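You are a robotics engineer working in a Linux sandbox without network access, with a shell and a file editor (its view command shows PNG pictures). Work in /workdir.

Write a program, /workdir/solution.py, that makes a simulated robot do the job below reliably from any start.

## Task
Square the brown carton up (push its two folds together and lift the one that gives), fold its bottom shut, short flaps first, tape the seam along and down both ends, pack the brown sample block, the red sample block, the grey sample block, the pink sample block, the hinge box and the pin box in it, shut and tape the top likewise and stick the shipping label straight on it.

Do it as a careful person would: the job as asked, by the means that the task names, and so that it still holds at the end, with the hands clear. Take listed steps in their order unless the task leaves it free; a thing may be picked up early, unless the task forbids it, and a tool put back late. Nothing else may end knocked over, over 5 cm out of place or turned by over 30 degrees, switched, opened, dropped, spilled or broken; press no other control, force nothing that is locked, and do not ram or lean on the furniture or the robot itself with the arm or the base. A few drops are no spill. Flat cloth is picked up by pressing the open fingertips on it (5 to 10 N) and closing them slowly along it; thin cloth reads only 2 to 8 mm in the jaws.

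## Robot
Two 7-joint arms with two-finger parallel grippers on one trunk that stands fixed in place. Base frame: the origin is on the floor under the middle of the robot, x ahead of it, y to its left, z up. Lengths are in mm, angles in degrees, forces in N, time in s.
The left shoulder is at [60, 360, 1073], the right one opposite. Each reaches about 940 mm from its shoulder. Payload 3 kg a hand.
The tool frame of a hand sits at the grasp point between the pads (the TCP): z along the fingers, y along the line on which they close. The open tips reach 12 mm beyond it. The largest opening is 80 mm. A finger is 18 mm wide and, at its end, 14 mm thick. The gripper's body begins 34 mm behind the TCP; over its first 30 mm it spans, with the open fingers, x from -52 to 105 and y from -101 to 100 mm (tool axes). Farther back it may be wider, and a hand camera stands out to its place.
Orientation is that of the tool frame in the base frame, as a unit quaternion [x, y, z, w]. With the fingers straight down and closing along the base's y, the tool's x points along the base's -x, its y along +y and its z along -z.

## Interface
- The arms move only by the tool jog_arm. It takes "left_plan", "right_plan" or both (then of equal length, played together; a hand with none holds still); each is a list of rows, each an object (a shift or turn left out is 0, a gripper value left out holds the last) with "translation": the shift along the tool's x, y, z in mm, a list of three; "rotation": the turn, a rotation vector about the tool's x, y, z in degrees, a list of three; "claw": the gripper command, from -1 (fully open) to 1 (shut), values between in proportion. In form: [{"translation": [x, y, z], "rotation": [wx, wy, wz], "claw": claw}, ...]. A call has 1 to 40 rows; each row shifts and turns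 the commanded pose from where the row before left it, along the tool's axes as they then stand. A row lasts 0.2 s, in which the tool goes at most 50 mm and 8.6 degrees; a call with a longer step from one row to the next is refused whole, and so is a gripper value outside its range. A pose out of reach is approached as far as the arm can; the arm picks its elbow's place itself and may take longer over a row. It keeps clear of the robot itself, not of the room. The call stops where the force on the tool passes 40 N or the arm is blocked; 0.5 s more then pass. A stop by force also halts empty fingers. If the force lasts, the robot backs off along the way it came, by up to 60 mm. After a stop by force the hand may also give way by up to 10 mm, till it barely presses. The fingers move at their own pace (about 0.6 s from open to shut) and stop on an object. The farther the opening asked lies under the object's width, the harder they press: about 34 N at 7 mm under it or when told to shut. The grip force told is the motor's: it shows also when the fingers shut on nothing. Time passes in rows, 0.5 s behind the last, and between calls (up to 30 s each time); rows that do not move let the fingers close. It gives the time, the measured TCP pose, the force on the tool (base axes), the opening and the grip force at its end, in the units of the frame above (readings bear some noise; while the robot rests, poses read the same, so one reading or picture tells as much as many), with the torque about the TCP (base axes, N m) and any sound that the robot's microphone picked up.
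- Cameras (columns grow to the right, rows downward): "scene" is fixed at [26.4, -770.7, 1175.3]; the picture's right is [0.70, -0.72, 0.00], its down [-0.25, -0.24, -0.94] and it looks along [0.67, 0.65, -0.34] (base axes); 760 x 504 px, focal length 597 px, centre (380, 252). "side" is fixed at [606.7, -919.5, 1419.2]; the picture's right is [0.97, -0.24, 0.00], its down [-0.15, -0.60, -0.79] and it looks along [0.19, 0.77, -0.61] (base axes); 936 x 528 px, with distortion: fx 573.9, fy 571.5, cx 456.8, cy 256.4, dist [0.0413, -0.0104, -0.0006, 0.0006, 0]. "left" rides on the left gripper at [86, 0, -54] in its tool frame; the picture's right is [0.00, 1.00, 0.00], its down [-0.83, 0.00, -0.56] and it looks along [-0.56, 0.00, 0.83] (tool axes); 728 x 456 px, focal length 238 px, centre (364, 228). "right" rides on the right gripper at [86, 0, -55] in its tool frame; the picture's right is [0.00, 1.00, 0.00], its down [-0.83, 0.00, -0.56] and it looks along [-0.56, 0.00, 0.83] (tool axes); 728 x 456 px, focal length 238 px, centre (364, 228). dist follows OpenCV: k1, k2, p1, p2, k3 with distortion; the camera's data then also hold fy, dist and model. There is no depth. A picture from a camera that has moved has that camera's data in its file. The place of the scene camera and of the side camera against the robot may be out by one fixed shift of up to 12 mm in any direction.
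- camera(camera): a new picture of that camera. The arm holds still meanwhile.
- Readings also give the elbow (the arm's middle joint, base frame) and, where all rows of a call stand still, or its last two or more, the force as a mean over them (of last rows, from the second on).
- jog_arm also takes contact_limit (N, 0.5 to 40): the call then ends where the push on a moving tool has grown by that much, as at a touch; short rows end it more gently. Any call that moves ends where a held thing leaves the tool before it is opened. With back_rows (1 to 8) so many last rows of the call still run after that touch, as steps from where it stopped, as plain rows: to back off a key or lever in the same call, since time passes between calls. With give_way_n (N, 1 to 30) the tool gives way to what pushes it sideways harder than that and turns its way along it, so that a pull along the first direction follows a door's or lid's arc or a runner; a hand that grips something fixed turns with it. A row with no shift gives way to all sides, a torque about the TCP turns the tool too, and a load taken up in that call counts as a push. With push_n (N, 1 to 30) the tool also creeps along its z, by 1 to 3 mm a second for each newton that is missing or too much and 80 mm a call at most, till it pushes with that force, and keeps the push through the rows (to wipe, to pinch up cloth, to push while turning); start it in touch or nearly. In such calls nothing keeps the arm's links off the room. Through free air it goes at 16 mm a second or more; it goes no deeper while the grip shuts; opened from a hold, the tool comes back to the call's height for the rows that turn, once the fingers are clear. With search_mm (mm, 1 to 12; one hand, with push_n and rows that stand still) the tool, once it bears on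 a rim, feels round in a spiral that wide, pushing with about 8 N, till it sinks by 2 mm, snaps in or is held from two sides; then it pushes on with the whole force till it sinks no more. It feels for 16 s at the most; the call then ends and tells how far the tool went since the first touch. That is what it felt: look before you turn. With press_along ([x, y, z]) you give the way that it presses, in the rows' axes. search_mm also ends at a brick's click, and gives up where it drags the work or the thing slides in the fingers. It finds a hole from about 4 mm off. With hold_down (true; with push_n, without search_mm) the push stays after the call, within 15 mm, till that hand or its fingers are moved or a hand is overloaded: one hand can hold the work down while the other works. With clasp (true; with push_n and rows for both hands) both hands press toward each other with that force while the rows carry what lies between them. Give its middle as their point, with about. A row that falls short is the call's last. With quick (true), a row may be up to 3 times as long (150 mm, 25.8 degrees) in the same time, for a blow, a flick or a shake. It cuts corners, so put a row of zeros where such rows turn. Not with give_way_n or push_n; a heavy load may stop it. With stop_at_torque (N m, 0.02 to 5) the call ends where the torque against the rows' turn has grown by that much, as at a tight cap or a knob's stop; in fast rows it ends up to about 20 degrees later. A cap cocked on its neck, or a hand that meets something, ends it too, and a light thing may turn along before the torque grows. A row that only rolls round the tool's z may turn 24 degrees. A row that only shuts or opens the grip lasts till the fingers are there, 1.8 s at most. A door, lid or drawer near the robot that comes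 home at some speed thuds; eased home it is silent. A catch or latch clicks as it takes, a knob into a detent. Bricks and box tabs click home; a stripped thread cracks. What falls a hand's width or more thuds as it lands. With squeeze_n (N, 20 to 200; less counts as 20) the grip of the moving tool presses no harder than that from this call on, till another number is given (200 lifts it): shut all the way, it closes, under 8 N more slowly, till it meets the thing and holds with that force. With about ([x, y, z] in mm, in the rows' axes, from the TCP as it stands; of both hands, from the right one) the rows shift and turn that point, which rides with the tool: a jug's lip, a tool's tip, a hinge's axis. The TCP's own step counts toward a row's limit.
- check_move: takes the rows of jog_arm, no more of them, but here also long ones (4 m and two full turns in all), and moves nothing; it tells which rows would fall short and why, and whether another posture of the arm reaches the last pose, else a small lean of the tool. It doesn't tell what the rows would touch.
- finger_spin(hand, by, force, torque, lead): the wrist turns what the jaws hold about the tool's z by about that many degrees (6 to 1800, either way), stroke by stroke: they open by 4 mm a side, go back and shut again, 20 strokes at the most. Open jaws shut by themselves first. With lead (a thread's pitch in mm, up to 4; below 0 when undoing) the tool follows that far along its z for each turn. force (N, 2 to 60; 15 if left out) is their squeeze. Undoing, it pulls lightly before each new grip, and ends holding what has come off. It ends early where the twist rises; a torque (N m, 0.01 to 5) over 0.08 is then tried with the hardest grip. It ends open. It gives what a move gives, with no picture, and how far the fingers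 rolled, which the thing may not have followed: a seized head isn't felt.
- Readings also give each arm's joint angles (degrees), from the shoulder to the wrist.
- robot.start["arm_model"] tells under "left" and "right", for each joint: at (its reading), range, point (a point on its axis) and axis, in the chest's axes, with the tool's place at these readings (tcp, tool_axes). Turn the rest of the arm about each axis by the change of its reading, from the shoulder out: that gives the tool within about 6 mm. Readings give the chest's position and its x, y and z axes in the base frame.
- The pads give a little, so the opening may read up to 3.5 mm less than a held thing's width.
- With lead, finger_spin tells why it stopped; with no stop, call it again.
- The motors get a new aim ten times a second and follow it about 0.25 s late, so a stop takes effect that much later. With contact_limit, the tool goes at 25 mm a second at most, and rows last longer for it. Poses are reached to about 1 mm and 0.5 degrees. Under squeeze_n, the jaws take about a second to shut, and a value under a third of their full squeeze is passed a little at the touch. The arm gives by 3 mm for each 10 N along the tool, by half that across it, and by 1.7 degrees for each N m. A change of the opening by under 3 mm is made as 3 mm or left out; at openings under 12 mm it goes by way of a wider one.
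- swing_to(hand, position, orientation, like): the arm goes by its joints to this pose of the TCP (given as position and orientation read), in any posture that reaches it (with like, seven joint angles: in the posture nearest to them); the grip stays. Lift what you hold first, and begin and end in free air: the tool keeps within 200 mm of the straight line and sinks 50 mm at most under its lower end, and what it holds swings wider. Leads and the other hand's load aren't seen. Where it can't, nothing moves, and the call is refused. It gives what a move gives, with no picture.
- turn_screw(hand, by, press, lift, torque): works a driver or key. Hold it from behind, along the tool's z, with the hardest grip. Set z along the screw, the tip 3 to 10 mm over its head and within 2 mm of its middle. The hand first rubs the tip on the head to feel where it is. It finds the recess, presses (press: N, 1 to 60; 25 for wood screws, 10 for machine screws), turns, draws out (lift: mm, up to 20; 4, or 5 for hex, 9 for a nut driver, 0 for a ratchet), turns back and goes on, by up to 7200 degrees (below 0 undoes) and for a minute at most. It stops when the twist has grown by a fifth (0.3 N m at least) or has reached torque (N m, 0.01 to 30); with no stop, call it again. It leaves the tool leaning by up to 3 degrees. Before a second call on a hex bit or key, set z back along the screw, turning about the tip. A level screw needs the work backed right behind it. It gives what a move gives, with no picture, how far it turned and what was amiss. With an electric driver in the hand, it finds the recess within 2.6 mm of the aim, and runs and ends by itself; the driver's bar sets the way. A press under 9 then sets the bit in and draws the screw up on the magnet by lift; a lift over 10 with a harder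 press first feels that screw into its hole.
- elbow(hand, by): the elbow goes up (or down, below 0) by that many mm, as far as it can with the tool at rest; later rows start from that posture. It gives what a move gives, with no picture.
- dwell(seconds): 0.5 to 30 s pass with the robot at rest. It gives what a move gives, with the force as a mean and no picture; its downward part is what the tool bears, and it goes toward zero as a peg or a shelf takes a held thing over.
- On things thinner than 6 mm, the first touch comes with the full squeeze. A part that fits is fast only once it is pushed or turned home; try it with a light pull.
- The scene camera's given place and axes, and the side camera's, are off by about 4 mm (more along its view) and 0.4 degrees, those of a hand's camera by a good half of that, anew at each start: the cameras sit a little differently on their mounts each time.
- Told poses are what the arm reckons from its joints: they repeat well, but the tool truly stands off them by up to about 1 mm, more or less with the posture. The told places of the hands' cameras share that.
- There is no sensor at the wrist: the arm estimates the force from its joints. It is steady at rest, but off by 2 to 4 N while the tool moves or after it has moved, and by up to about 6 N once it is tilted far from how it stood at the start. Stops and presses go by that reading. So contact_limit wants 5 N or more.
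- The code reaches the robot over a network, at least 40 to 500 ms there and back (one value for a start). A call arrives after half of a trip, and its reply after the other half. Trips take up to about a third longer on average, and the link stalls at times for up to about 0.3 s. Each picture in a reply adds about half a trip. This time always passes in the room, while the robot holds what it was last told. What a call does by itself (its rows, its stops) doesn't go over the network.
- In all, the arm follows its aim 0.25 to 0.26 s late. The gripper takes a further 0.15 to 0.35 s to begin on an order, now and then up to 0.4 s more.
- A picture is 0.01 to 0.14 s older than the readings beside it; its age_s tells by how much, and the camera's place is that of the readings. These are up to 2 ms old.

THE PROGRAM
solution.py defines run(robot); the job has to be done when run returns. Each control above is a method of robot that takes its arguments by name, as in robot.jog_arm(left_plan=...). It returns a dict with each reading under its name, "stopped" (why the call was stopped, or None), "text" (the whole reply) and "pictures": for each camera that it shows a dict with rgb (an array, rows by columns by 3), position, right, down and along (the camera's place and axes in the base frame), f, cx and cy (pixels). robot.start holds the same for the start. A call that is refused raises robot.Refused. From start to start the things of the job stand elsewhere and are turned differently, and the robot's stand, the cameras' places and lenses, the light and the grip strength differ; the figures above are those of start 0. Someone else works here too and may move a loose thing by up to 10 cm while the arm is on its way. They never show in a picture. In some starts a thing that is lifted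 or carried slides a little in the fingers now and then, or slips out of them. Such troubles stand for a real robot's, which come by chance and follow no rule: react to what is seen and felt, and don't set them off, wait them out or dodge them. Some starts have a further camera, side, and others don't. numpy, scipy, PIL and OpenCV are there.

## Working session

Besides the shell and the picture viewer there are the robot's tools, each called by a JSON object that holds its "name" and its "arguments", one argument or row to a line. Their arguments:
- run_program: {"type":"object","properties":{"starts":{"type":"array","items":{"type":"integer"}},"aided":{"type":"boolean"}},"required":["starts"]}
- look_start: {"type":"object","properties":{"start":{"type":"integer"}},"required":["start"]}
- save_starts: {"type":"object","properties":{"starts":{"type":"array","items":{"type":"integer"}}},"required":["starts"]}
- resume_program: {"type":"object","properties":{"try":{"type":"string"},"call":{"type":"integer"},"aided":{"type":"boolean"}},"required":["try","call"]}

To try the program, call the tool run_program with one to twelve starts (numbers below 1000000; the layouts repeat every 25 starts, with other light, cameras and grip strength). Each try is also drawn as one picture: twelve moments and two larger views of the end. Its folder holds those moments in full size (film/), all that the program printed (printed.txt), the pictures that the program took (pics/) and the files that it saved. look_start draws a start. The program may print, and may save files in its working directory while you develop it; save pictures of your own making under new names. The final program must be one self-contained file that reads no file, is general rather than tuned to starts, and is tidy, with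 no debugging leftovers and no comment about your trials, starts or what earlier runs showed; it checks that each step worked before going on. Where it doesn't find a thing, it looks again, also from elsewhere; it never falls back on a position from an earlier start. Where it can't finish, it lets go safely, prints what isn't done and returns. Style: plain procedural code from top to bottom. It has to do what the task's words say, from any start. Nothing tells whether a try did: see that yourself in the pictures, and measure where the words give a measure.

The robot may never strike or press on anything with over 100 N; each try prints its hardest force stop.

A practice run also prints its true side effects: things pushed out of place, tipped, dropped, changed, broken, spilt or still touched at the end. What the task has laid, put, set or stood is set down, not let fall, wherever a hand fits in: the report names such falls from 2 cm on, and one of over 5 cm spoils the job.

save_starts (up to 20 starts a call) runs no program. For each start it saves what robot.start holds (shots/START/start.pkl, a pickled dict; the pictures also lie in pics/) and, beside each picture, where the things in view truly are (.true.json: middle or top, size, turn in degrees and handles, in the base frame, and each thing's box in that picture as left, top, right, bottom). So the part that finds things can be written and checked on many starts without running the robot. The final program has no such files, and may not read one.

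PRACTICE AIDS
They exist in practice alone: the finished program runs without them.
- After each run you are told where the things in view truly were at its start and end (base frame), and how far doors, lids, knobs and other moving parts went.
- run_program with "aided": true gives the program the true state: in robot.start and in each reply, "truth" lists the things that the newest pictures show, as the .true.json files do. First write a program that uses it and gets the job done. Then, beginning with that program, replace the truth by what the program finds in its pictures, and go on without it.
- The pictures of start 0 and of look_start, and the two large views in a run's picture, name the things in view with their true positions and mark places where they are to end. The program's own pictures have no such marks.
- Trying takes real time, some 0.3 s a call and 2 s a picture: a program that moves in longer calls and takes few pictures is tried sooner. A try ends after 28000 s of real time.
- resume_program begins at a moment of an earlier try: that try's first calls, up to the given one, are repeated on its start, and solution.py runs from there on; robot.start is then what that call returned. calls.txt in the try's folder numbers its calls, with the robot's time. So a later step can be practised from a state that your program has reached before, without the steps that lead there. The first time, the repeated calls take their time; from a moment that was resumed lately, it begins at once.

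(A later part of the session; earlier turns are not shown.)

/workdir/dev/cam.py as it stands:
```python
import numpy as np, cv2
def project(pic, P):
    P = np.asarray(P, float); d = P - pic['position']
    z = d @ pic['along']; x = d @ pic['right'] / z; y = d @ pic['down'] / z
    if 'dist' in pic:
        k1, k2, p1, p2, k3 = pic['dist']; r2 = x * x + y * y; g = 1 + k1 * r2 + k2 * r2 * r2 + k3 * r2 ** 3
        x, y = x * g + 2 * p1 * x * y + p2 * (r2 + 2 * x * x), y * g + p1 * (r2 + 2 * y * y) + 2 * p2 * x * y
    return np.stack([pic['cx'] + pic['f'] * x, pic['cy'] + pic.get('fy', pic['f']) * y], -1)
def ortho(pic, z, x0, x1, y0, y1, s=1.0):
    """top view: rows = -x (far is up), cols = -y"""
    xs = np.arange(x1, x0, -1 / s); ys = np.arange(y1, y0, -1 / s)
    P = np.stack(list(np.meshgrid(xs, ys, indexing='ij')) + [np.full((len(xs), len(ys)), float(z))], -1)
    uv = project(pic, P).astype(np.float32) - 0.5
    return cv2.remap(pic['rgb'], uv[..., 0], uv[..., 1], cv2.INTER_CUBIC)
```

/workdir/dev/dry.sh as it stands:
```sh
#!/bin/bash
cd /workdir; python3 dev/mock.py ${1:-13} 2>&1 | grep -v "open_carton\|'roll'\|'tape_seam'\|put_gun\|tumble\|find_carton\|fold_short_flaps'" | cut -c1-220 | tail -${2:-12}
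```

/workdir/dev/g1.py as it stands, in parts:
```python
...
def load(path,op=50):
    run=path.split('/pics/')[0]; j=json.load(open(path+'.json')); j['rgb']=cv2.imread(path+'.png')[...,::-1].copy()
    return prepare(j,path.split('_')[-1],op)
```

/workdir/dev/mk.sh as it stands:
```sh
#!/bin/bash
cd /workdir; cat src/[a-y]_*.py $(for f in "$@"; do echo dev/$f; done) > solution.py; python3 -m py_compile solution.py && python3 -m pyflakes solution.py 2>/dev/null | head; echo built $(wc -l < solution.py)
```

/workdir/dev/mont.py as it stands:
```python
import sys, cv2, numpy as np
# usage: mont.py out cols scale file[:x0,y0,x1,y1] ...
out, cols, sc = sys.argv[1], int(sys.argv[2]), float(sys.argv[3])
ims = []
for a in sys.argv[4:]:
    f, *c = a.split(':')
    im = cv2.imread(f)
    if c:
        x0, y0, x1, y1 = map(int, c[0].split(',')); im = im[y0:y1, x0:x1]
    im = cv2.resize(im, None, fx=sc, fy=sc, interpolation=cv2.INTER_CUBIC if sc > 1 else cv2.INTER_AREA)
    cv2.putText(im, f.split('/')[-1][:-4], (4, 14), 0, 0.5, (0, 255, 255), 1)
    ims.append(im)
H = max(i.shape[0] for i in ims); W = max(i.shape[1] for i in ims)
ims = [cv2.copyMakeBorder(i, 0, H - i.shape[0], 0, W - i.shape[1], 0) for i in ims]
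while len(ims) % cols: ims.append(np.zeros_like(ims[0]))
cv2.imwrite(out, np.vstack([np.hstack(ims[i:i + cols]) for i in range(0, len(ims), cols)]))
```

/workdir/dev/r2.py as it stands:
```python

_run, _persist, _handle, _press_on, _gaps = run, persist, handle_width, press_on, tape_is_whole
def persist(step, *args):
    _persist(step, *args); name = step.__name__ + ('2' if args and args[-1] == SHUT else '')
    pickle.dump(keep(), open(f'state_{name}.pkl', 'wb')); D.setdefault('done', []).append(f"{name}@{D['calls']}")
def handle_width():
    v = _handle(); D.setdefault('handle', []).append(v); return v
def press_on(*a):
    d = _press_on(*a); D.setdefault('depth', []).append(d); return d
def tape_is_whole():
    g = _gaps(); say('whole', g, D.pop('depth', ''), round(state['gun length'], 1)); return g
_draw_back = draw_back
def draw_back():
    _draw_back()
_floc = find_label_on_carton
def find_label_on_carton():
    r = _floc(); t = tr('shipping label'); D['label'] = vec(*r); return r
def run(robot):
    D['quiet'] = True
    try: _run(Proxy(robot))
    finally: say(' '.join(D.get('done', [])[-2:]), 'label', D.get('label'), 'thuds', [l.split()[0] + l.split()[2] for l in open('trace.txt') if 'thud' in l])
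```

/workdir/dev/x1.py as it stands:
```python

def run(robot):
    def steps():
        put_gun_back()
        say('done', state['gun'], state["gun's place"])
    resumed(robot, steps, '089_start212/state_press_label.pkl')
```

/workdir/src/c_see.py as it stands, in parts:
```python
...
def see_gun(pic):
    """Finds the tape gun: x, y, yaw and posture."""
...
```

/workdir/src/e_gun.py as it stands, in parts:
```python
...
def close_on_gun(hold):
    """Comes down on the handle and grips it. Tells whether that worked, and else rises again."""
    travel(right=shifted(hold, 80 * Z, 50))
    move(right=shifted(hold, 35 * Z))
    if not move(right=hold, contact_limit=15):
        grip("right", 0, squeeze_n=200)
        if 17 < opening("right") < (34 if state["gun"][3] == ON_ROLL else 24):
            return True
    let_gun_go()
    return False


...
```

```bash
cd /workdir && cut -c1-200 runs/096_start212/trace.txt | head -32; ls runs/096_start212/pics | head -12; f=$(ls runs/096_start212/pics/*.png | head -6); python3 dev/mont.py tmp/m.png 3 0.6 $f
```

```text
1 1037.7 find_gun [713, -653, 920] F[-1.4, -0.1, 2.0] T[0.13, -0.2, 0.13] o50.2 q[-34, 39, 13, 85, -10, 57, -19]  
3 1039.4 find_gun [637, -673, 920] F[1.1, 0.6, 1.9] T[-0.07, 0.0, -0.09] o50.2 q[-42, 29, 15, 102, -10, 50, -23]  
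5 1041.0 find_gun [639, -674, 920] F[0.1, 1.1, 1.5] T[-0.06, 0.03, -0.07] o50.2 q[-42, 29, 15, 102, -10, 50, -23]  
7 1042.6 close_on_gun [624, -671, 859] F[0.6, -0.5, 1.9] T[0.16, 0.06, 0.0] o50.2 q[-42, 33, 14, 106, -12, 42, -27]  
8 1043.8 close_on_gun [624, -673, 813] F[0.4, -0.3, 1.9] T[0.01, -0.06, -0.01] o50.2 q[-41, 38, 13, 105, -13, 38, -27]  
9 1045.8 close_on_gun [624, -672, 778] F[-0.2, 0.8, 0.0] T[-0.09, -0.07, -0.06] o50.2 q[-40, 42, 12, 104, -14, 35, -26]  
10 1047.0 close_on_gun [624, -672, 778] F[-0.3, 0.9, 0.1] T[-0.14, -0.1, -0.06] o34.2 q[-40, 42, 12, 104, -14, 35, -26]  
11 1048.0 let_gun_go [624, -672, 778] F[-0.1, 0.7, 0.2] T[-0.1, -0.11, -0.04] o50.2 q[-40, 42, 12, 104, -14, 35, -26]  
12 1049.4 let_gun_go [624, -672, 890] F[1.4, -1.3, 0.9] T[0.14, 0.18, 0.04] o50.2 q[-42, 30, 14, 106, -10, 46, -29]  
13 1050.4 find_gun [639, -674, 921] F[1.0, -0.8, 0.6] T[0.09, -0.07, 0.01] o50.2 q[-40, 29, 13, 101, -9, 50, -23]  
15 1052.0 close_on_gun [624, -674, 858] F[0.1, 0.1, 2.5] T[-0.05, -0.12, 0.07] o50.2 q[-43, 34, 15, 105, -12, 43, -28]  
16 1053.0 close_on_gun [624, -674, 813] F[0.9, 0.9, 1.7] T[0.07, 0.14, 0.06] o50.2 q[-42, 38, 13, 104, -14, 39, -27]  
17 1055.1 close_on_gun [625, -675, 778] F[0.3, -0.7, 1.8] T[-0.02, -0.11, 0.0] o50.2 q[-41, 43, 12, 103, -14, 36, -26]  
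18 1056.8 close_on_gun [625, -675, 778] F[-0.3, -0.1, 1.7] T[-0.13, -0.07, 0.0] o34.2 q[-41, 43, 12, 103, -14, 36, -27]  
19 1058.0 let_gun_go [625, -675, 778] F[0.1, -0.8, 1.5] T[-0.1, -0.03, -0.09] o50.2 q[-41, 43, 12, 103, -14, 36, -27]  
20 1059.4 let_gun_go [624, -674, 890] F[-0.4, -0.7, -0.3] T[0.06, -0.21, -0.1] o50.2 q[-42, 30, 15, 105, -10, 46, -29]  
21 1060.4 find_gun [640, -676, 920] F[-1.3, -1.9, 0.9] T[-0.02, -0.16, 0.0] o50.2 q[-41, 30, 14, 101, -9, 50, -23]  
23 1062.0 close_on_gun [626, -678, 858] F[0.5, -0.5, 2.6] T[0.0, -0.28, 0.23] o50.2 q[-42, 34, 14, 104, -11, 43, -30]  
24 1063.1 close_on_gun [625, -677, 814] F[2.1, 0.6, 1.9] T[0.02, 0.32, 0.06] o50.2 q[-42, 39, 14, 104, -14, 39, -29]  
25 1065.1 close_on_gun [626, -677, 779] F[1.4, -0.7, 3.1] T[0.0, 0.13, -0.05] o50.2 q[-41, 43, 12, 103, -15, 36, -28]  
26 1066.8 close_on_gun [625, -677, 779] F[0.9, -0.3, 3.0] T[-0.04, 0.07, 0.01] o34.2 q[-41, 43, 12, 103, -15, 36, -28]  
27 1068.0 let_gun_go [625, -677, 779] F[1.2, -0.7, 3.0] T[0.0, 0.12, -0.05] o50.2 q[-41, 43, 12, 103, -15, 36, -28]  
28 1069.4 let_gun_go [625, -677, 890] F[1.4, -0.3, 0.2] T[-0.03, 0.06, -0.02] o50.2 q[-43, 30, 15, 105, -11, 46, -31]  
29 1070.4 find_gun [641, -679, 921] F[1.0, 1.0, -1.2] T[-0.02, -0.05, -0.08] o50.2 q[-41, 30, 14, 100, -9, 51, -23]  
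31 1072.0 close_on_gun [626, -679, 858] F[0.1, 0.1, 1.2] T[0.02, -0.12, 0.01] o50.2 q[-42, 34, 14, 104, -11, 43, -31]  
32 1073.0 close_on_gun [626, -679, 813] F[-0.4, -0.1, 1.5] T[0.15, -0.3, 0.11] o50.2 q[-42, 39, 14, 103, -14, 39, -29]  
33 1075.1 close_on_gun [626, -679, 778] F[0.5, 0.1, 2.6] T[-0.02, -0.08, 0.06] o50.2 q[-42, 43, 13, 102, -15, 36, -29]  
34 1076.3 close_on_gun [626, -680, 778] F[0.0, 0.2, 2.5] T[-0.07, -0.13, 0.1] o34.2 q[-42, 43, 13, 102, -15, 36, -29]  
35 1077.5 let_gun_go [626, -679, 778] F[0.4, 0.0, 2.5] T[-0.01, -0.07, 0.06] o50.2 q[-42, 43, 13, 102, -15, 36, -29]  
36 1078.9 let_gun_go [626, -679, 891] F[1.3, -2.0, 0.7] T[0.07, 0.08, -0.07] o50.2 q[-43, 31, 15, 104, -11, 46, -31]  
37 1079.9 find_gun [642, -681, 920] F[-1.1, -0.3, 0.3] T[-0.19, -0.06, -0.08] o50.2 q[-41, 30, 14, 100, -9, 51, -23]  
39 1081.5 close_on_gun [627, -682, 859] F[0.9, 0.4, 1.6] T[-0.1, -0.11, -0.14] o50.2 q[-43, 34, 14, 104, -12, 43, -32]  
588_right.json
588_right.png
590_right.json
590_right.png
592_right.json
592_right.png
594_right.json
594_right.png
602_right.json
602_right.png
610_right.json
610_right.png
```

View /workdir/tmp/m.png

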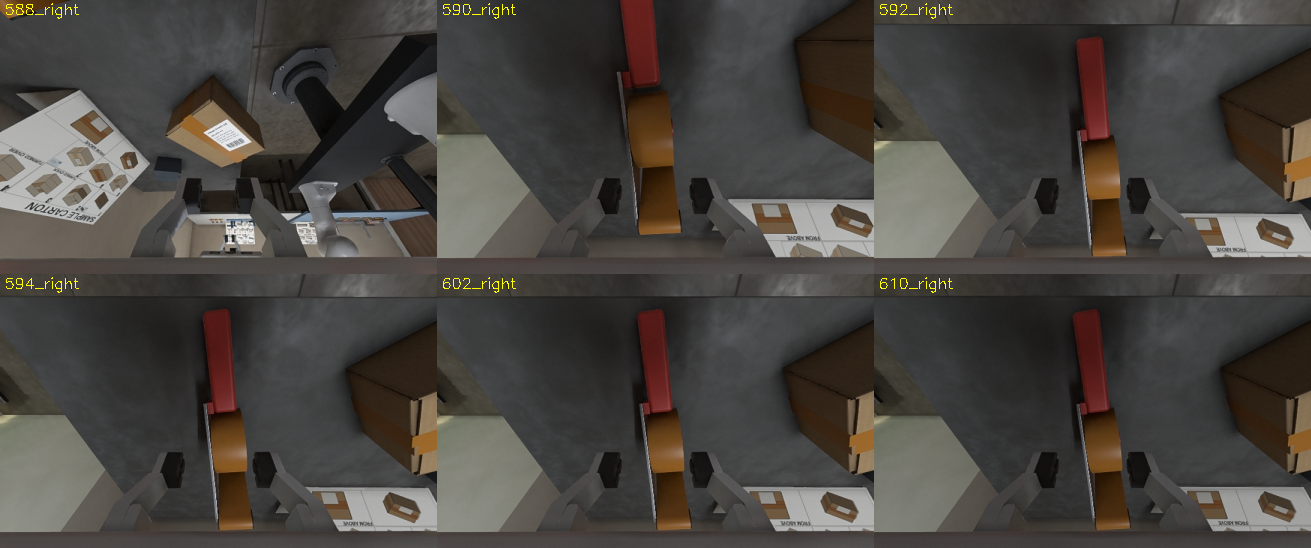

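```bash
cd /workdir && sed -i 's/(34 if state\["gun"\]\[3\] == ON_ROLL else 24)/(40 if state["gun"][3] == ON_ROLL else 24)/' src/e_gun.py && bash dev/mk.sh dbg.py x1.py
```

```text
built 1912
```

{"name": "resume_program", "arguments": {
  "try": "089_start212",
  "call": 530,
  "aided": true
}}

```text
start 212: the program ran to its end; ended at 1073 s after 28 calls; force stops 0; side effects: none; picture: runs/097_start212/film.png
truly, at the start (base frame, mm): brown carton middle [730.0, -267.0, 742.0], turned -72.0 degrees; sample block middle [575.0, -89.0, 751.0], turned 75.0 degrees; brown carton inside top [688.0, -281.0, 828.0], turned -72.0 degrees; sample block middle [607.0, 88.0, 751.0], turned 0.0 degrees; sample block middle [667.0, -14.0, 751.0], turned -15.0 degrees; sample block middle [625.0, 175.0, 751.0], turned 117.0 degrees; hinge box middle [765.0, -40.0, 756.0], turned -92.0 degrees; pin box middle [783.0, 129.0, 756.0], turned -101.0 degrees; shipping label middle [861.0, -14.0, 815.0], turned -106.0 degrees; brown carton left bottom flap middle [634.0, -262.0, 749.0], turned to 0.0 degrees (shut 90.0, open 0.0); brown carton front bottom flap middle [641.0, -296.0, 742.0], turned to 0.0 degrees (shut 90.0, open 0.0); brown carton left wall middle [719.0, -234.0, 749.0], turned to 2.0 degrees (shut 90.0, open 0.0); brown carton back bottom flap middle [694.0, -458.0, 752.0], turned to 0.0 degrees (shut 90.0, open 0.0); brown carton left top flap middle [805.0, -206.0, 749.0], turned to 0.0 degrees (shut 90.0, open 0.0); label feeder middle [886.0, -22.0, 777.0], turned -106.0 degrees; brown carton right bottom flap middle [708.0, -490.0, 745.0], turned to -0.0 degrees (shut 90.0, open 0.0)
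truly, at the end (base frame, mm): brown carton middle [695.0, -261.0, 792.0], turned -54.0 degrees; shipping label middle [596.0, -342.0, 845.0], turned -145.0 degrees; red tape gun middle [772.0, -625.0, 769.0], turned 8.0 degrees; brown carton right wall middle [697.0, -414.0, 792.0], turned to 87.7 degrees (shut 90.0, open 0.0); brown carton left top flap middle [582.0, -250.0, 839.0], turned to 90.4 degrees (shut 90.0, open 0.0); brown carton right top flap middle [671.0, -379.0, 839.0], turned to 90.6 degrees (shut 90.0, open 0.0); brown carton front top flap middle [660.0, -286.0, 843.0], turned to 90.2 degrees (shut 90.0, open 0.0); brown carton left wall middle [555.0, -215.0, 792.0], turned to 87.7 degrees (shut 90.0, open 0.0); brown carton right bottom flap middle [671.0, -379.0, 745.0], turned to 89.7 degrees (shut 90.0, open 0.0); brown carton back top flap middle [592.0, -342.0, 843.0], turned to 90.2 degrees (shut 90.0, open 0.0); brown carton back wall middle [557.0, -368.0, 792.0], turned to 92.3 degrees (shut 90.0, open 0.0); label feeder middle [887.0, -22.0, 777.0], turned -106.0 degrees
truly, parts that move: brown carton left bottom flap turns from 90 (shut) to 0 (open) degrees: 0 at the start, 0 to 0 on the way, 0 at the end; brown carton front bottom flap turns from 90 (shut) to 0 (open) degrees: 0 at the start, 0 to 0 on the way, 0 at the end; brown carton left wall turns from 90 (shut) to 0 (open) degrees: 2 at the start, 2 to 87.7 on the way, 87.7 at the end; brown carton back bottom flap turns from 90 (shut) to 0 (open) degrees: 0 at the start, 0 to 0 on the way, 0 at the end; brown carton left top flap turns from 90 (shut) to 0 (open) degrees: 0 at the start, 0 to 90.4 on the way, 90.4 at the end; brown carton right bottom flap turns from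 90 (shut) to 0 (open) degrees: -0 at the start, -0 to 89.7 on the way, 89.7 at the end; brown carton right top flap turns from 90 (shut) to 0 (open) degrees: 90.6 at the start, 90.6 to 90.6 on the way, 90.6 at the end; brown carton back top flap turns from 90 (shut) to 0 (open) degrees: 90.2 at the start, 90.2 to 90.2 on the way, 90.2 at the end
[28 1073s] done [ 681.9 -656.8    8.     0. ] [ 682.2 -652.9    7.4    0. ]
```

```bash
cd /workdir && grep -l turn_gun_over runs/*/trace.txt; for f in $(grep -l turn_gun_over runs/*/trace.txt); do echo $f; grep -n "turn_gun_over" $f | head -1 | cut -c1-60; ls $(dirname $f)/pics | grep png | wc -l; done; cat dev/g1.py | head -20
```

```text
runs/076_start17/trace.txt
runs/077_start0/trace.txt
runs/081_start16/trace.txt
runs/076_start17/trace.txt
8:13 930.3 turn_gun_over [620, -679, 1074] F[-0.6, 1.1, -4.4
17
runs/077_start0/trace.txt
464:564 1273.5 turn_gun_over [620, -681, 1074] F[-0.7, 0.6, 
108
runs/081_start16/trace.txt
401:485 1075.0 turn_gun_over [618, -680, 1075] F[1.0, 2.0, -
92
import sys,json,pickle; sys.path.insert(0,'/workdir'); sys.path.insert(0,'/workdir/dev')
import numpy as np, cv2
exec(open('/workdir/solution.py').read().split('# ======== debug layer')[0])
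import cam
np.set_printoptions(precision=1,suppress=True,linewidth=200)
def load(path,op=50):
    run=path.split('/pics/')[0]; j=json.load(open(path+'.json')); j['rgb']=cv2.imread(path+'.png')[...,::-1].copy()
    return prepare(j,path.split('_')[-1],op)
```

```bash
cd /workdir && cat > dev/g11.py <<'E'
exec(open('/workdir/dev/g1.py').read())
import glob
for run in ('076_start17','077_start0','081_start16'):
    fs=sorted(glob.glob(f'/workdir/runs/{run}/pics/*_right.png'))
    for f in fs:
        j=json.load(open(f[:-4]+'.json'))
        if j['position'][1]<-480 and j['position'][2]<1120 and (run=='076_start17' or int(f.split('/')[-1][:3])>400):
            v,q=see_gun(load(f[:-4])); print(run,f.split('/')[-1],v,round(q,2))
E
python3 dev/g11.py
```

```text
076_start17 511_right.png None 0
076_start17 513_right.png [ 669.6 -733.1   16.8    1. ] 0.91
076_start17 515_right.png [ 668.7 -732.5   18.3    1. ] 0.93
076_start17 517_right.png [ 669.  -731.3   18.4    1. ] 0.91
076_start17 541_right.png [ 626.9 -684.5   -0.8    0. ] 1.0
076_start17 546_right.png None 0
076_start17 548_right.png [ 735.2 -684.7  167.8    0. ] 0.07
076_start17 554_right.png [ 640.2 -614.5    0.2    0. ] 0.99
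077_start0 402_right.png None 0
077_start0 421_right.png None 0
077_start0 430_right.png None 0
077_start0 442_right.png None 0
077_start0 449_right.png None 0
077_start0 457_right.png None 0
077_start0 466_right.png None 0
077_start0 468_right.png [ 630.7 -757.9    0.5    0. ] 0.99
077_start0 473_right.png None 0
077_start0 475_right.png [ 723.1 -753.6  171.1    0. ] 0.06
077_start0 527_right.png None 0
077_start0 530_right.png None 0
077_start0 540_right.png None 0
077_start0 556_right.png None 0
077_start0 566_right.png None 0
077_start0 578_right.png None 0
077_start0 581_right.png None 0
077_start0 592_right.png None 0
077_start0 595_right.png None 0
077_start0 605_right.png None 0
077_start0 607_right.png None 0
077_start0 609_right.png None 0
077_start0 615_right.png [ 541.5 -903.4   79.7    1. ] 0.78
077_start0 617_right.png [ 541.5 -903.4   79.8    1. ] 0.78
077_start0 629_right.png [ 624.4 -676.7   -0.6    0. ] 1.0
077_start0 635_right.png None 0
077_start0 637_right.png [ 717.7 -675.2  169.1    0. ] 0.06
077_start0 643_right.png [ 639.5 -659.6   11.     0. ] 1.0
081_start16 405_right.png None 0
081_start16 414_right.png None 0
081_start16 416_right.png [ 632.3 -761.7    0.6    0. ] 0.99
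081_start16 421_right.png None 0
081_start16 424_right.png [ 634.  -795.2    2.3    0. ] 0.01
081_start16 427_right.png None 0
081_start16 477_right.png None 0
081_start16 480_right.png None 0
081_start16 491_right.png None 0
081_start16 506_right.png None 0
081_start16 518_right.png None 0
081_start16 528_right.png None 0
081_start16 530_right.png [ 568.  -559.2   26.8    1. ] 0.75
081_start16 532_right.png [ 574.7 -556.1   26.5    1. ] 0.81
081_start16 534_right.png [ 575.  -555.9   26.3    1. ] 0.77
081_start16 547_right.png [ 633.6 -687.4   -0.3    0. ] 0.98
081_start16 552_right.png None 0
081_start16 554_right.png [ 726.4 -689.1  169.9    0. ] 0.06
081_start16 560_right.png [ 642.4 -562.7   10.4    0. ] 0.95
```

```bash
cd /workdir && bash dev/mk.sh dbg.py r2.py && bash dev/dry.sh 13 2>&1 | tail -2 && BACK=1 bash dev/dry.sh 13 2>&1 | tail -2
```

```text
built 1927
[398 791s] whole False [0, 0, 0, 0, 0] 175.0
The carton is packed, taped and labelled.
[410 820s] whole False [0, 0, 0, 0, 0] 175.0
The carton is packed, taped and labelled.
```

{"name": "run_program", "arguments": {
  "starts": [206,222,212,201,203,208,210,217,219,220,221,223],
  "aided": true
}}

```text
start 206: the program ran to its end; ended at 1355 s after 675 calls; force stops 0; side effects: none; picture: runs/098_start206/film.png
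truly, at the start (base frame, mm): brown carton middle [709.0, -138.0, 742.0], turned -91.0 degrees; sample block middle [591.0, 50.0, 751.0], turned 172.0 degrees; brown carton inside top [665.0, -137.0, 828.0], turned -91.0 degrees; sample block middle [595.0, 133.0, 751.0], turned 22.0 degrees; sample block middle [685.0, 45.0, 751.0], turned -105.0 degrees; sample block middle [683.0, 146.0, 751.0], turned -80.0 degrees; hinge box middle [776.0, 91.0, 756.0], turned -72.0 degrees; pin box middle [764.0, 193.0, 756.0], turned 126.0 degrees; shipping label middle [869.0, 68.0, 815.0], turned -99.0 degrees; brown carton front bottom flap middle [615.0, -135.0, 742.0], turned to 0.0 degrees (shut 90.0, open 0.0); brown carton left bottom flap middle [620.0, -100.0, 749.0], turned to 0.0 degrees (shut 90.0, open 0.0); brown carton back bottom flap middle [611.0, -305.0, 752.0], turned to 0.0 degrees (shut 90.0, open 0.0); brown carton left wall middle [710.0, -103.0, 749.0], turned to 2.0 degrees (shut 90.0, open 0.0); brown carton right bottom flap middle [614.0, -341.0, 745.0], turned to -0.0 degrees (shut 90.0, open 0.0); brown carton back wall middle [705.0, -307.0, 752.0], turned to 178.0 degrees (shut 90.0, open 0.0); brown carton right wall middle [704.0, -343.0, 745.0], turned to 2.0 degrees (shut 90.0, open 0.0)
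truly, at the end (base frame, mm): brown carton middle [692.0, -265.0, 792.0], turned -54.0 degrees; sample block middle [656.0, -291.0, 754.0], turned -145.0 degrees; brown carton inside top [622.0, -316.0, 748.0], turned -54.0 degrees; sample block middle [587.0, -342.0, 755.0], turned 36.0 degrees; sample block middle [659.0, -289.0, 776.0], turned 35.0 degrees; sample block middle [589.0, -341.0, 776.0], turned 36.0 degrees; hinge box middle [657.0, -291.0, 803.0], turned 35.0 degrees; pin box middle [589.0, -341.0, 803.0], turned 36.0 degrees; shipping label middle [593.0, -343.0, 845.0], turned -145.0 degrees; red tape gun middle [760.0, -544.0, 769.0], turned 23.0 degrees; brown carton right wall middle [695.0, -417.0, 792.0], turned to 87.7 degrees (shut 90.0, open 0.0); brown carton right top flap middle [668.0, -383.0, 839.0], turned to 90.4 degrees (shut 90.0, open 0.0); brown carton left top flap middle [579.0, -254.0, 839.0], turned to 90.6 degrees (shut 90.0, open 0.0); brown carton right bottom flap middle [668.0, -383.0, 745.0], turned to 89.7 degrees (shut 90.0, open 0.0); brown carton back top flap middle [590.0, -346.0, 843.0], turned to 90.2 degrees (shut 90.0, open 0.0); brown carton back wall middle [555.0, -372.0, 792.0], turned to 92.3 degrees (shut 90.0, open 0.0)
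truly, parts that move: brown carton front bottom flap turns from 90 (shut) to 0 (open) degrees: 0 at the start, 0 to 90.3 on the way, 90 at the end; brown carton left bottom flap turns from 90 (shut) to 0 (open) degrees: 0 at the start, -0.4 to 172 on the way, 89.7 at the end; brown carton back bottom flap turns from 90 (shut) to 0 (open) degrees: 0 at the start, -2.6 to 90.3 on the way, 90 at the end; brown carton left wall turns from 90 (shut) to 0 (open) degrees: 2 at the start, 2 to 95.5 on the way, 87.7 at the end; brown carton right bottom flap turns from 90 (shut) to 0 (open) degrees: -0 at the start, -0.1 to 172 on the way, 89.7 at the end; brown carton back wall turns from 90 (shut) to 0 (open) degrees: 178 at the start, 84.5 to 178 on the way, 92.3 at the end; brown carton right wall turns from 90 (shut) to 0 (open) degrees: 2 at the start, 2 to 95.5 on the way, 87.7 at the end; brown carton right top flap turns from 90 (shut) to 0 (open) degrees: -0 at the start, -0.1 to 172 on the way, 90.4 at the end
[161 335s] whole False [0, 0, 0, 2, 2] 171.4
tape_seam: the tape has a gap
[248 513s] whole True [0, 0, 0, 2, 0] 172.1
tape_seam: the tape was not cut
[627 1252s] whole True [0, 0, 0, 4, 0, 0, 0, 0, 4, 0] 173.5
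The carton is packed, taped and labelled.
[675 1354s] press_label@673 put_gun_back@675 label [-40.   -0.2   0.5] thuds []

start 222: the program ran to its end; ended at 1222 s after 510 calls; force stops 0; side effects: none; picture: runs/098_start222/film.png
truly, at the start (base frame, mm): brown carton middle [735.0, -205.0, 742.0], turned -90.0 degrees; sample block middle [580.0, -14.0, 751.0], turned 14.0 degrees; brown carton inside top [690.0, -205.0, 828.0], turned -90.0 degrees; sample block middle [579.0, 80.0, 751.0], turned -1.0 degrees; sample block middle [672.0, 195.0, 751.0], turned 164.0 degrees; sample block middle [775.0, 88.0, 751.0], turned -119.0 degrees; hinge box middle [761.0, -5.0, 756.0], turned -88.0 degrees; pin box middle [696.0, -14.0, 756.0], turned -80.0 degrees; shipping label middle [865.0, 25.0, 815.0], turned -90.0 degrees; brown carton front bottom flap middle [641.0, -205.0, 742.0], turned to 0.0 degrees (shut 90.0, open 0.0); brown carton left bottom flap middle [645.0, -170.0, 749.0], turned to 0.0 degrees (shut 90.0, open 0.0); brown carton back bottom flap middle [641.0, -375.0, 752.0], turned to 0.0 degrees (shut 90.0, open 0.0); brown carton right bottom flap middle [645.0, -410.0, 745.0], turned to -0.0 degrees (shut 90.0, open 0.0); brown carton left wall middle [735.0, -170.0, 749.0], turned to 2.0 degrees (shut 90.0, open 0.0); brown carton back wall middle [735.0, -375.0, 752.0], turned to 178.0 degrees (shut 90.0, open 0.0); brown carton right wall middle [735.0, -411.0, 745.0], turned to 2.0 degrees (shut 90.0, open 0.0)
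truly, at the end (base frame, mm): brown carton middle [650.0, -335.0, 876.0], turned -34.0 degrees; sample block middle [580.0, 240.0, 751.0], turned -90.0 degrees; brown carton inside top [699.0, -263.0, 921.0], turned -34.0 degrees; sample block middle [579.0, 80.0, 751.0], turned -1.0 degrees; sample block middle [672.0, 195.0, 751.0], turned 164.0 degrees; sample block middle [775.0, 88.0, 751.0], turned -119.0 degrees; hinge box middle [775.0, 211.0, 756.0], turned -89.0 degrees; pin box middle [671.0, 30.0, 756.0], turned -90.0 degrees; shipping label middle [865.0, 25.0, 815.0], turned -90.0 degrees; red tape gun middle [728.0, -742.0, 769.0], turned 0.0 degrees; brown carton left bottom flap middle [635.0, -222.0, 922.0], turned to 91.9 degrees (shut 90.0, open 0.0); brown carton left wall middle [601.0, -197.0, 876.0], turned to 87.8 degrees (shut 90.0, open 0.0); brown carton back bottom flap middle [729.0, -231.0, 927.0], turned to 90.3 degrees (shut 90.0, open 0.0); brown carton back wall middle [753.0, -195.0, 876.0], turned to 92.2 degrees (shut 90.0, open 0.0); label feeder middle [891.0, 25.0, 777.0], turned -90.0 degrees; brown carton front bottom flap middle [674.0, -299.0, 927.0], turned to 90.3 degrees (shut 90.0, open 0.0)
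truly, parts that move: brown carton front bottom flap turns from 90 (shut) to 0 (open) degrees: 0 at the start, 0 to 90.3 on the way, 90.3 at the end; brown carton left bottom flap turns from 90 (shut) to 0 (open) degrees: 0 at the start, 0 to 172 on the way, 91.9 at the end; brown carton back bottom flap turns from 90 (shut) to 0 (open) degrees: 0 at the start, -2.6 to 90.3 on the way, 90.3 at the end; brown carton right bottom flap turns from 90 (shut) to 0 (open) degrees: -0 at the start, -0.2 to 172 on the way, 91.6 at the end; brown carton left wall turns from 90 (shut) to 0 (open) degrees: 2 at the start, 2 to 94.8 on the way, 87.8 at the end; brown carton back wall turns from 90 (shut) to 0 (open) degrees: 178 at the start, 85.2 to 178 on the way, 92.2 at the end; brown carton right wall turns from 90 (shut) to 0 (open) degrees: 2 at the start, 2 to 94.8 on the way, 87.8 at the end; brown carton back top flap turns from 90 (shut) to 0 (open) degrees: 0 at the start, 0 to 0.1 on the way, 0.1 at the end
tape_seam: the gun keeps shifting in the fingers
tape_seam: the tape was not cut
tape_seam: the tape was not cut
tape_seam: the tape was not cut
Stopped, because it went wrong four times. Not done: tape the bottom, lay the tape gun aside again, turn the carton over, pack it, carry it to the taping place, fold the top's short flaps, fold the top's long flaps, tape the top, carry it to the labelling place, take the label, lay it on the carton, press it down, put the tape gun back.
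[510 1222s] fold_short_flaps@154 fold_long_flaps@161 label None thuds []

start 212: the program ran to its end; ended at 1167 s after 623 calls; force stops 0; side effects: none; picture: runs/098_start212/film.png
truly, at the start (base frame, mm): brown carton middle [730.0, -267.0, 742.0], turned -72.0 degrees; sample block middle [575.0, -89.0, 751.0], turned 75.0 degrees; brown carton inside top [688.0, -281.0, 828.0], turned -72.0 degrees; sample block middle [607.0, 88.0, 751.0], turned 0.0 degrees; sample block middle [667.0, -14.0, 751.0], turned -15.0 degrees; sample block middle [625.0, 175.0, 751.0], turned 117.0 degrees; hinge box middle [765.0, -40.0, 756.0], turned -92.0 degrees; pin box middle [783.0, 129.0, 756.0], turned -101.0 degrees; shipping label middle [861.0, -14.0, 815.0], turned -106.0 degrees; brown carton left bottom flap middle [634.0, -262.0, 749.0], turned to 0.0 degrees (shut 90.0, open 0.0); brown carton front bottom flap middle [641.0, -296.0, 742.0], turned to 0.0 degrees (shut 90.0, open 0.0); brown carton left wall middle [719.0, -234.0, 749.0], turned to 2.0 degrees (shut 90.0, open 0.0); brown carton back bottom flap middle [694.0, -458.0, 752.0], turned to 0.0 degrees (shut 90.0, open 0.0); brown carton left top flap middle [805.0, -206.0, 749.0], turned to 0.0 degrees (shut 90.0, open 0.0); label feeder middle [886.0, -22.0, 777.0], turned -106.0 degrees; brown carton right bottom flap middle [708.0, -490.0, 745.0], turned to -0.0 degrees (shut 90.0, open 0.0)
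truly, at the end (base frame, mm): brown carton middle [694.0, -263.0, 792.0], turned -55.0 degrees; sample block middle [659.0, -291.0, 754.0], turned -144.0 degrees; brown carton inside top [623.0, -313.0, 748.0], turned -55.0 degrees; sample block middle [590.0, -340.0, 754.0], turned -144.0 degrees; sample block middle [660.0, -290.0, 776.0], turned -144.0 degrees; sample block middle [590.0, -341.0, 776.0], turned 36.0 degrees; hinge box middle [659.0, -290.0, 803.0], turned 36.0 degrees; pin box middle [590.0, -339.0, 803.0], turned -145.0 degrees; shipping label middle [597.0, -343.0, 845.0], turned -144.0 degrees; brown carton left top flap middle [581.0, -251.0, 838.0], turned to 91.0 degrees (shut 90.0, open 0.0); brown carton front top flap middle [659.0, -288.0, 843.0], turned to 90.2 degrees (shut 90.0, open 0.0); brown carton left wall middle [554.0, -217.0, 792.0], turned to 87.7 degrees (shut 90.0, open 0.0); brown carton right top flap middle [670.0, -381.0, 838.0], turned to 91.1 degrees (shut 90.0, open 0.0); brown carton right wall middle [696.0, -415.0, 792.0], turned to 87.7 degrees (shut 90.0, open 0.0); brown carton back top flap middle [592.0, -344.0, 843.0], turned to 90.2 degrees (shut 90.0, open 0.0); brown carton left bottom flap middle [581.0, -251.0, 745.0], turned to 89.7 degrees (shut 90.0, open 0.0)
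truly, parts that move: brown carton left bottom flap turns from 90 (shut) to 0 (open) degrees: 0 at the start, -0.5 to 172 on the way, 89.7 at the end; brown carton front bottom flap turns from 90 (shut) to 0 (open) degrees: 0 at the start, 0 to 90.3 on the way, 90 at the end; brown carton left wall turns from 90 (shut) to 0 (open) degrees: 2 at the start, 2 to 95.3 on the way, 87.7 at the end; brown carton back bottom flap turns from 90 (shut) to 0 (open) degrees: 0 at the start, -3 to 90.3 on the way, 90 at the end; brown carton left top flap turns from 90 (shut) to 0 (open) degrees: 0 at the start, -0.2 to 172 on the way, 91 at the end; brown carton right bottom flap turns from 90 (shut) to 0 (open) degrees: -0 at the start, -0.8 to 172 on the way, 89.7 at the end; brown carton back wall turns from 90 (shut) to 0 (open) degrees: 178 at the start, 84.7 to 178 on the way, 92.3 at the end; brown carton right wall turns from 90 (shut) to 0 (open) degrees: 2 at the start, 2 to 95.3 on the way, 87.7 at the end
[226 446s] whole True [0, 2, 0, 4, 0] 171.4
[491 958s] whole True [0, 0, 0, 4, 0] 171.5
put_gun_back: the tape gun was not found
put_gun_back: the tape gun was not found
put_gun_back: the tape gun was not found
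put_gun_back: the tape gun was not found
Stopped, because it went wrong four times. Not done: put the tape gun back.
[623 1167s] lay_label@524 press_label@537 label [-38.   -3.7   0.4] thuds []

start 201: the program ran to its end; ended at 967 s after 503 calls; force stops 0; side effects: none; picture: runs/098_start201/film.png
truly, at the start (base frame, mm): brown carton middle [727.0, -328.0, 742.0], turned -88.0 degrees; sample block middle [571.0, -135.0, 751.0], turned -106.0 degrees; brown carton inside top [682.0, -329.0, 828.0], turned -88.0 degrees; sample block middle [770.0, -91.0, 751.0], turned -147.0 degrees; sample block middle [658.0, -111.0, 751.0], turned -88.0 degrees; sample block middle [627.0, 151.0, 751.0], turned -64.0 degrees; hinge box middle [778.0, 61.0, 756.0], turned -68.0 degrees; pin box middle [634.0, -6.0, 756.0], turned -92.0 degrees; shipping label middle [891.0, -122.0, 815.0], turned -64.0 degrees; brown carton left bottom flap middle [635.0, -296.0, 749.0], turned to 0.0 degrees (shut 90.0, open 0.0); brown carton front bottom flap middle [633.0, -331.0, 742.0], turned to 0.0 degrees (shut 90.0, open 0.0); brown carton left wall middle [725.0, -292.0, 749.0], turned to 2.0 degrees (shut 90.0, open 0.0); brown carton back bottom flap middle [639.0, -501.0, 752.0], turned to 0.0 degrees (shut 90.0, open 0.0); brown carton right bottom flap middle [644.0, -536.0, 745.0], turned to -0.0 degrees (shut 90.0, open 0.0); brown carton back wall middle [733.0, -497.0, 752.0], turned to 178.0 degrees (shut 90.0, open 0.0); brown carton left top flap middle [815.0, -289.0, 749.0], turned to 0.0 degrees (shut 90.0, open 0.0)
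truly, at the end (base frame, mm): brown carton middle [744.0, -199.0, 792.0], turned -39.0 degrees; sample block middle [718.0, -235.0, 754.0], turned -131.0 degrees; brown carton inside top [689.0, -266.0, 748.0], turned -39.0 degrees; sample block middle [660.0, -296.0, 754.0], turned 50.0 degrees; sample block middle [719.0, -235.0, 776.0], turned 49.0 degrees; sample block middle [659.0, -297.0, 776.0], turned -130.0 degrees; hinge box middle [718.0, -237.0, 803.0], turned 50.0 degrees; pin box middle [659.0, -297.0, 803.0], turned -131.0 degrees; shipping label middle [891.0, -122.0, 815.0], turned -64.0 degrees; brown carton right top flap middle [750.0, -317.0, 838.0], turned to 91.2 degrees (shut 90.0, open 0.0); brown carton back top flap middle [657.0, -308.0, 869.0], turned to 53.5 degrees (shut 90.0, open 0.0); brown carton right wall middle [784.0, -344.0, 792.0], turned to 89.5 degrees (shut 90.0, open 0.0); red tape gun middle [885.0, -592.0, 769.0], turned -114.0 degrees; brown carton front top flap middle [722.0, -226.0, 869.0], turned to 53.5 degrees (shut 90.0, open 0.0); brown carton back wall middle [635.0, -335.0, 792.0], turned to 90.5 degrees (shut 90.0, open 0.0); brown carton right bottom flap middle [750.0, -317.0, 745.0], turned to 89.7 degrees (shut 90.0, open 0.0)
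truly, parts that move: brown carton left bottom flap turns from 90 (shut) to 0 (open) degrees: 0 at the start, 0 to 172 on the way, 89.7 at the end; brown carton front bottom flap turns from 90 (shut) to 0 (open) degrees: 0 at the start, 0 to 90.3 on the way, 90 at the end; brown carton left wall turns from 90 (shut) to 0 (open) degrees: 2 at the start, 2 to 93.9 on the way, 89.5 at the end; brown carton back bottom flap turns from 90 (shut) to 0 (open) degrees: 0 at the start, -2.6 to 90.3 on the way, 90 at the end; brown carton right bottom flap turns from 90 (shut) to 0 (open) degrees: -0 at the start, -0.3 to 172 on the way, 89.7 at the end; brown carton back wall turns from 90 (shut) to 0 (open) degrees: 178 at the start, 86.1 to 178 on the way, 90.5 at the end; brown carton left top flap turns from 90 (shut) to 0 (open) degrees: 0 at the start, -0.6 to 172 on the way, 90.7 at the end; brown carton right wall turns from 90 (shut) to 0 (open) degrees: 2 at the start, 2 to 93.9 on the way, 89.5 at the end
[233 447s] whole True [0, 0, 0, 2, 2] 172.0
tape_seam: the right arm can't reach [ 922. -460.  848.]
tape_seam: the right arm can't reach [ 922. -460.  848.]
tape_seam: the right arm can't reach [ 922. -460.  848.]
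tape_seam: the right arm can't reach [ 922. -460.  848.]
Stopped, because it went wrong four times. Not done: tape the top, carry it to the labelling place, take the label, lay it on the carton, press it down, put the tape gun back.
[503 967s] fold_short_flaps2@395 fold_long_flaps2@402 label None thuds []

start 203: the program ran to its end; ended at 1117 s after 515 calls; force stops 1, the hardest at 40 N; side effects: none; picture: runs/098_start203/film.png
truly, at the start (base frame, mm): brown carton middle [646.0, -241.0, 742.0], turned -88.0 degrees; sample block middle [588.0, -49.0, 751.0], turned 135.0 degrees; brown carton inside top [601.0, -242.0, 828.0], turned -88.0 degrees; sample block middle [599.0, 64.0, 751.0], turned -178.0 degrees; sample block middle [676.0, -16.0, 751.0], turned -92.0 degrees; sample block middle [706.0, 227.0, 751.0], turned -18.0 degrees; hinge box middle [763.0, 37.0, 756.0], turned -74.0 degrees; pin box middle [858.0, 188.0, 756.0], turned -88.0 degrees; shipping label middle [855.0, 0.0, 815.0], turned -100.0 degrees; brown carton left bottom flap middle [555.0, -208.0, 749.0], turned to 0.0 degrees (shut 90.0, open 0.0); brown carton front bottom flap middle [552.0, -243.0, 742.0], turned to 0.0 degrees (shut 90.0, open 0.0); brown carton left wall middle [645.0, -206.0, 749.0], turned to 2.0 degrees (shut 90.0, open 0.0); brown carton back bottom flap middle [557.0, -413.0, 752.0], turned to 0.0 degrees (shut 90.0, open 0.0); brown carton back wall middle [651.0, -410.0, 752.0], turned to 178.0 degrees (shut 90.0, open 0.0); brown carton left top flap middle [735.0, -203.0, 749.0], turned to 0.0 degrees (shut 90.0, open 0.0); brown carton front top flap middle [739.0, -238.0, 742.0], turned to 0.0 degrees (shut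 90.0, open 0.0)
truly, at the end (base frame, mm): brown carton middle [693.0, -262.0, 792.0], turned -54.0 degrees; sample block middle [658.0, -289.0, 754.0], turned 36.0 degrees; brown carton inside top [622.0, -313.0, 748.0], turned -54.0 degrees; sample block middle [590.0, -338.0, 754.0], turned -145.0 degrees; sample block middle [661.0, -289.0, 776.0], turned -143.0 degrees; sample block middle [589.0, -340.0, 776.0], turned 36.0 degrees; hinge box middle [657.0, -290.0, 803.0], turned 36.0 degrees; pin box middle [590.0, -339.0, 803.0], turned -144.0 degrees; shipping label middle [596.0, -346.0, 845.0], turned -145.0 degrees; red tape gun middle [745.0, -623.0, 769.0], turned 1.0 degrees; brown carton right wall middle [696.0, -415.0, 792.0], turned to 87.7 degrees (shut 90.0, open 0.0); brown carton right top flap middle [669.0, -381.0, 838.0], turned to 91.8 degrees (shut 90.0, open 0.0); brown carton left top flap middle [579.0, -251.0, 838.0], turned to 91.6 degrees (shut 90.0, open 0.0); brown carton front top flap middle [658.0, -288.0, 843.0], turned to 90.2 degrees (shut 90.0, open 0.0); brown carton left wall middle [553.0, -217.0, 792.0], turned to 87.7 degrees (shut 90.0, open 0.0); brown carton right bottom flap middle [669.0, -381.0, 745.0], turned to 89.7 degrees (shut 90.0, open 0.0)
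truly, parts that move: brown carton left bottom flap turns from 90 (shut) to 0 (open) degrees: 0 at the start, -0.2 to 172 on the way, 89.7 at the end; brown carton front bottom flap turns from 90 (shut) to 0 (open) degrees: 0 at the start, 0 to 90.3 on the way, 90 at the end; brown carton left wall turns from 90 (shut) to 0 (open) degrees: 2 at the start, 2 to 95 on the way, 87.7 at the end; brown carton back bottom flap turns from 90 (shut) to 0 (open) degrees: 0 at the start, -2.6 to 90.3 on the way, 90 at the end; brown carton back wall turns from 90 (shut) to 0 (open) degrees: 178 at the start, 85 to 178 on the way, 92.3 at the end; brown carton left top flap turns from 90 (shut) to 0 (open) degrees: 0 at the start, -0.3 to 172 on the way, 91.6 at the end; brown carton front top flap turns from 90 (shut) to 0 (open) degrees: 0 at the start, 0 to 90.3 on the way, 90.2 at the end; brown carton right bottom flap turns from 90 (shut) to 0 (open) degrees: -0 at the start, -0.1 to 172 on the way, 89.7 at the end
[193 428s] whole True [0, 0, 0, 0, 0] 170.9
[467 1006s] whole True [0, 0, 0, 4, 0] 169.9
The carton is packed, taped and labelled.
[515 1116s] press_label@513 put_gun_back@515 label [-40.4  -6.5  -2. ] thuds []

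start 208: the program ran to its end; ended at 1103 s after 544 calls; force stops 0; side effects: none; picture: runs/098_start208/film.png
truly, at the start (base frame, mm): brown carton middle [727.0, -297.0, 742.0], turned -92.0 degrees; sample block middle [598.0, -53.0, 751.0], turned -88.0 degrees; brown carton inside top [682.0, -295.0, 828.0], turned -92.0 degrees; sample block middle [674.0, 201.0, 751.0], turned -114.0 degrees; sample block middle [701.0, -95.0, 751.0], turned -61.0 degrees; sample block middle [842.0, 110.0, 751.0], turned 63.0 degrees; hinge box middle [798.0, -74.0, 756.0], turned 89.0 degrees; pin box middle [680.0, 74.0, 756.0], turned -77.0 degrees; shipping label middle [895.0, -65.0, 815.0], turned -109.0 degrees; brown carton front bottom flap middle [633.0, -293.0, 742.0], turned to 0.0 degrees (shut 90.0, open 0.0); brown carton back bottom flap middle [626.0, -463.0, 752.0], turned to 0.0 degrees (shut 90.0, open 0.0); brown carton left bottom flap middle [638.0, -258.0, 749.0], turned to 0.0 degrees (shut 90.0, open 0.0); brown carton right bottom flap middle [629.0, -498.0, 745.0], turned to -0.0 degrees (shut 90.0, open 0.0); brown carton back wall middle [720.0, -466.0, 752.0], turned to 178.0 degrees (shut 90.0, open 0.0); brown carton left wall middle [728.0, -262.0, 749.0], turned to 2.0 degrees (shut 90.0, open 0.0); brown carton right wall middle [719.0, -502.0, 745.0], turned to 2.0 degrees (shut 90.0, open 0.0)
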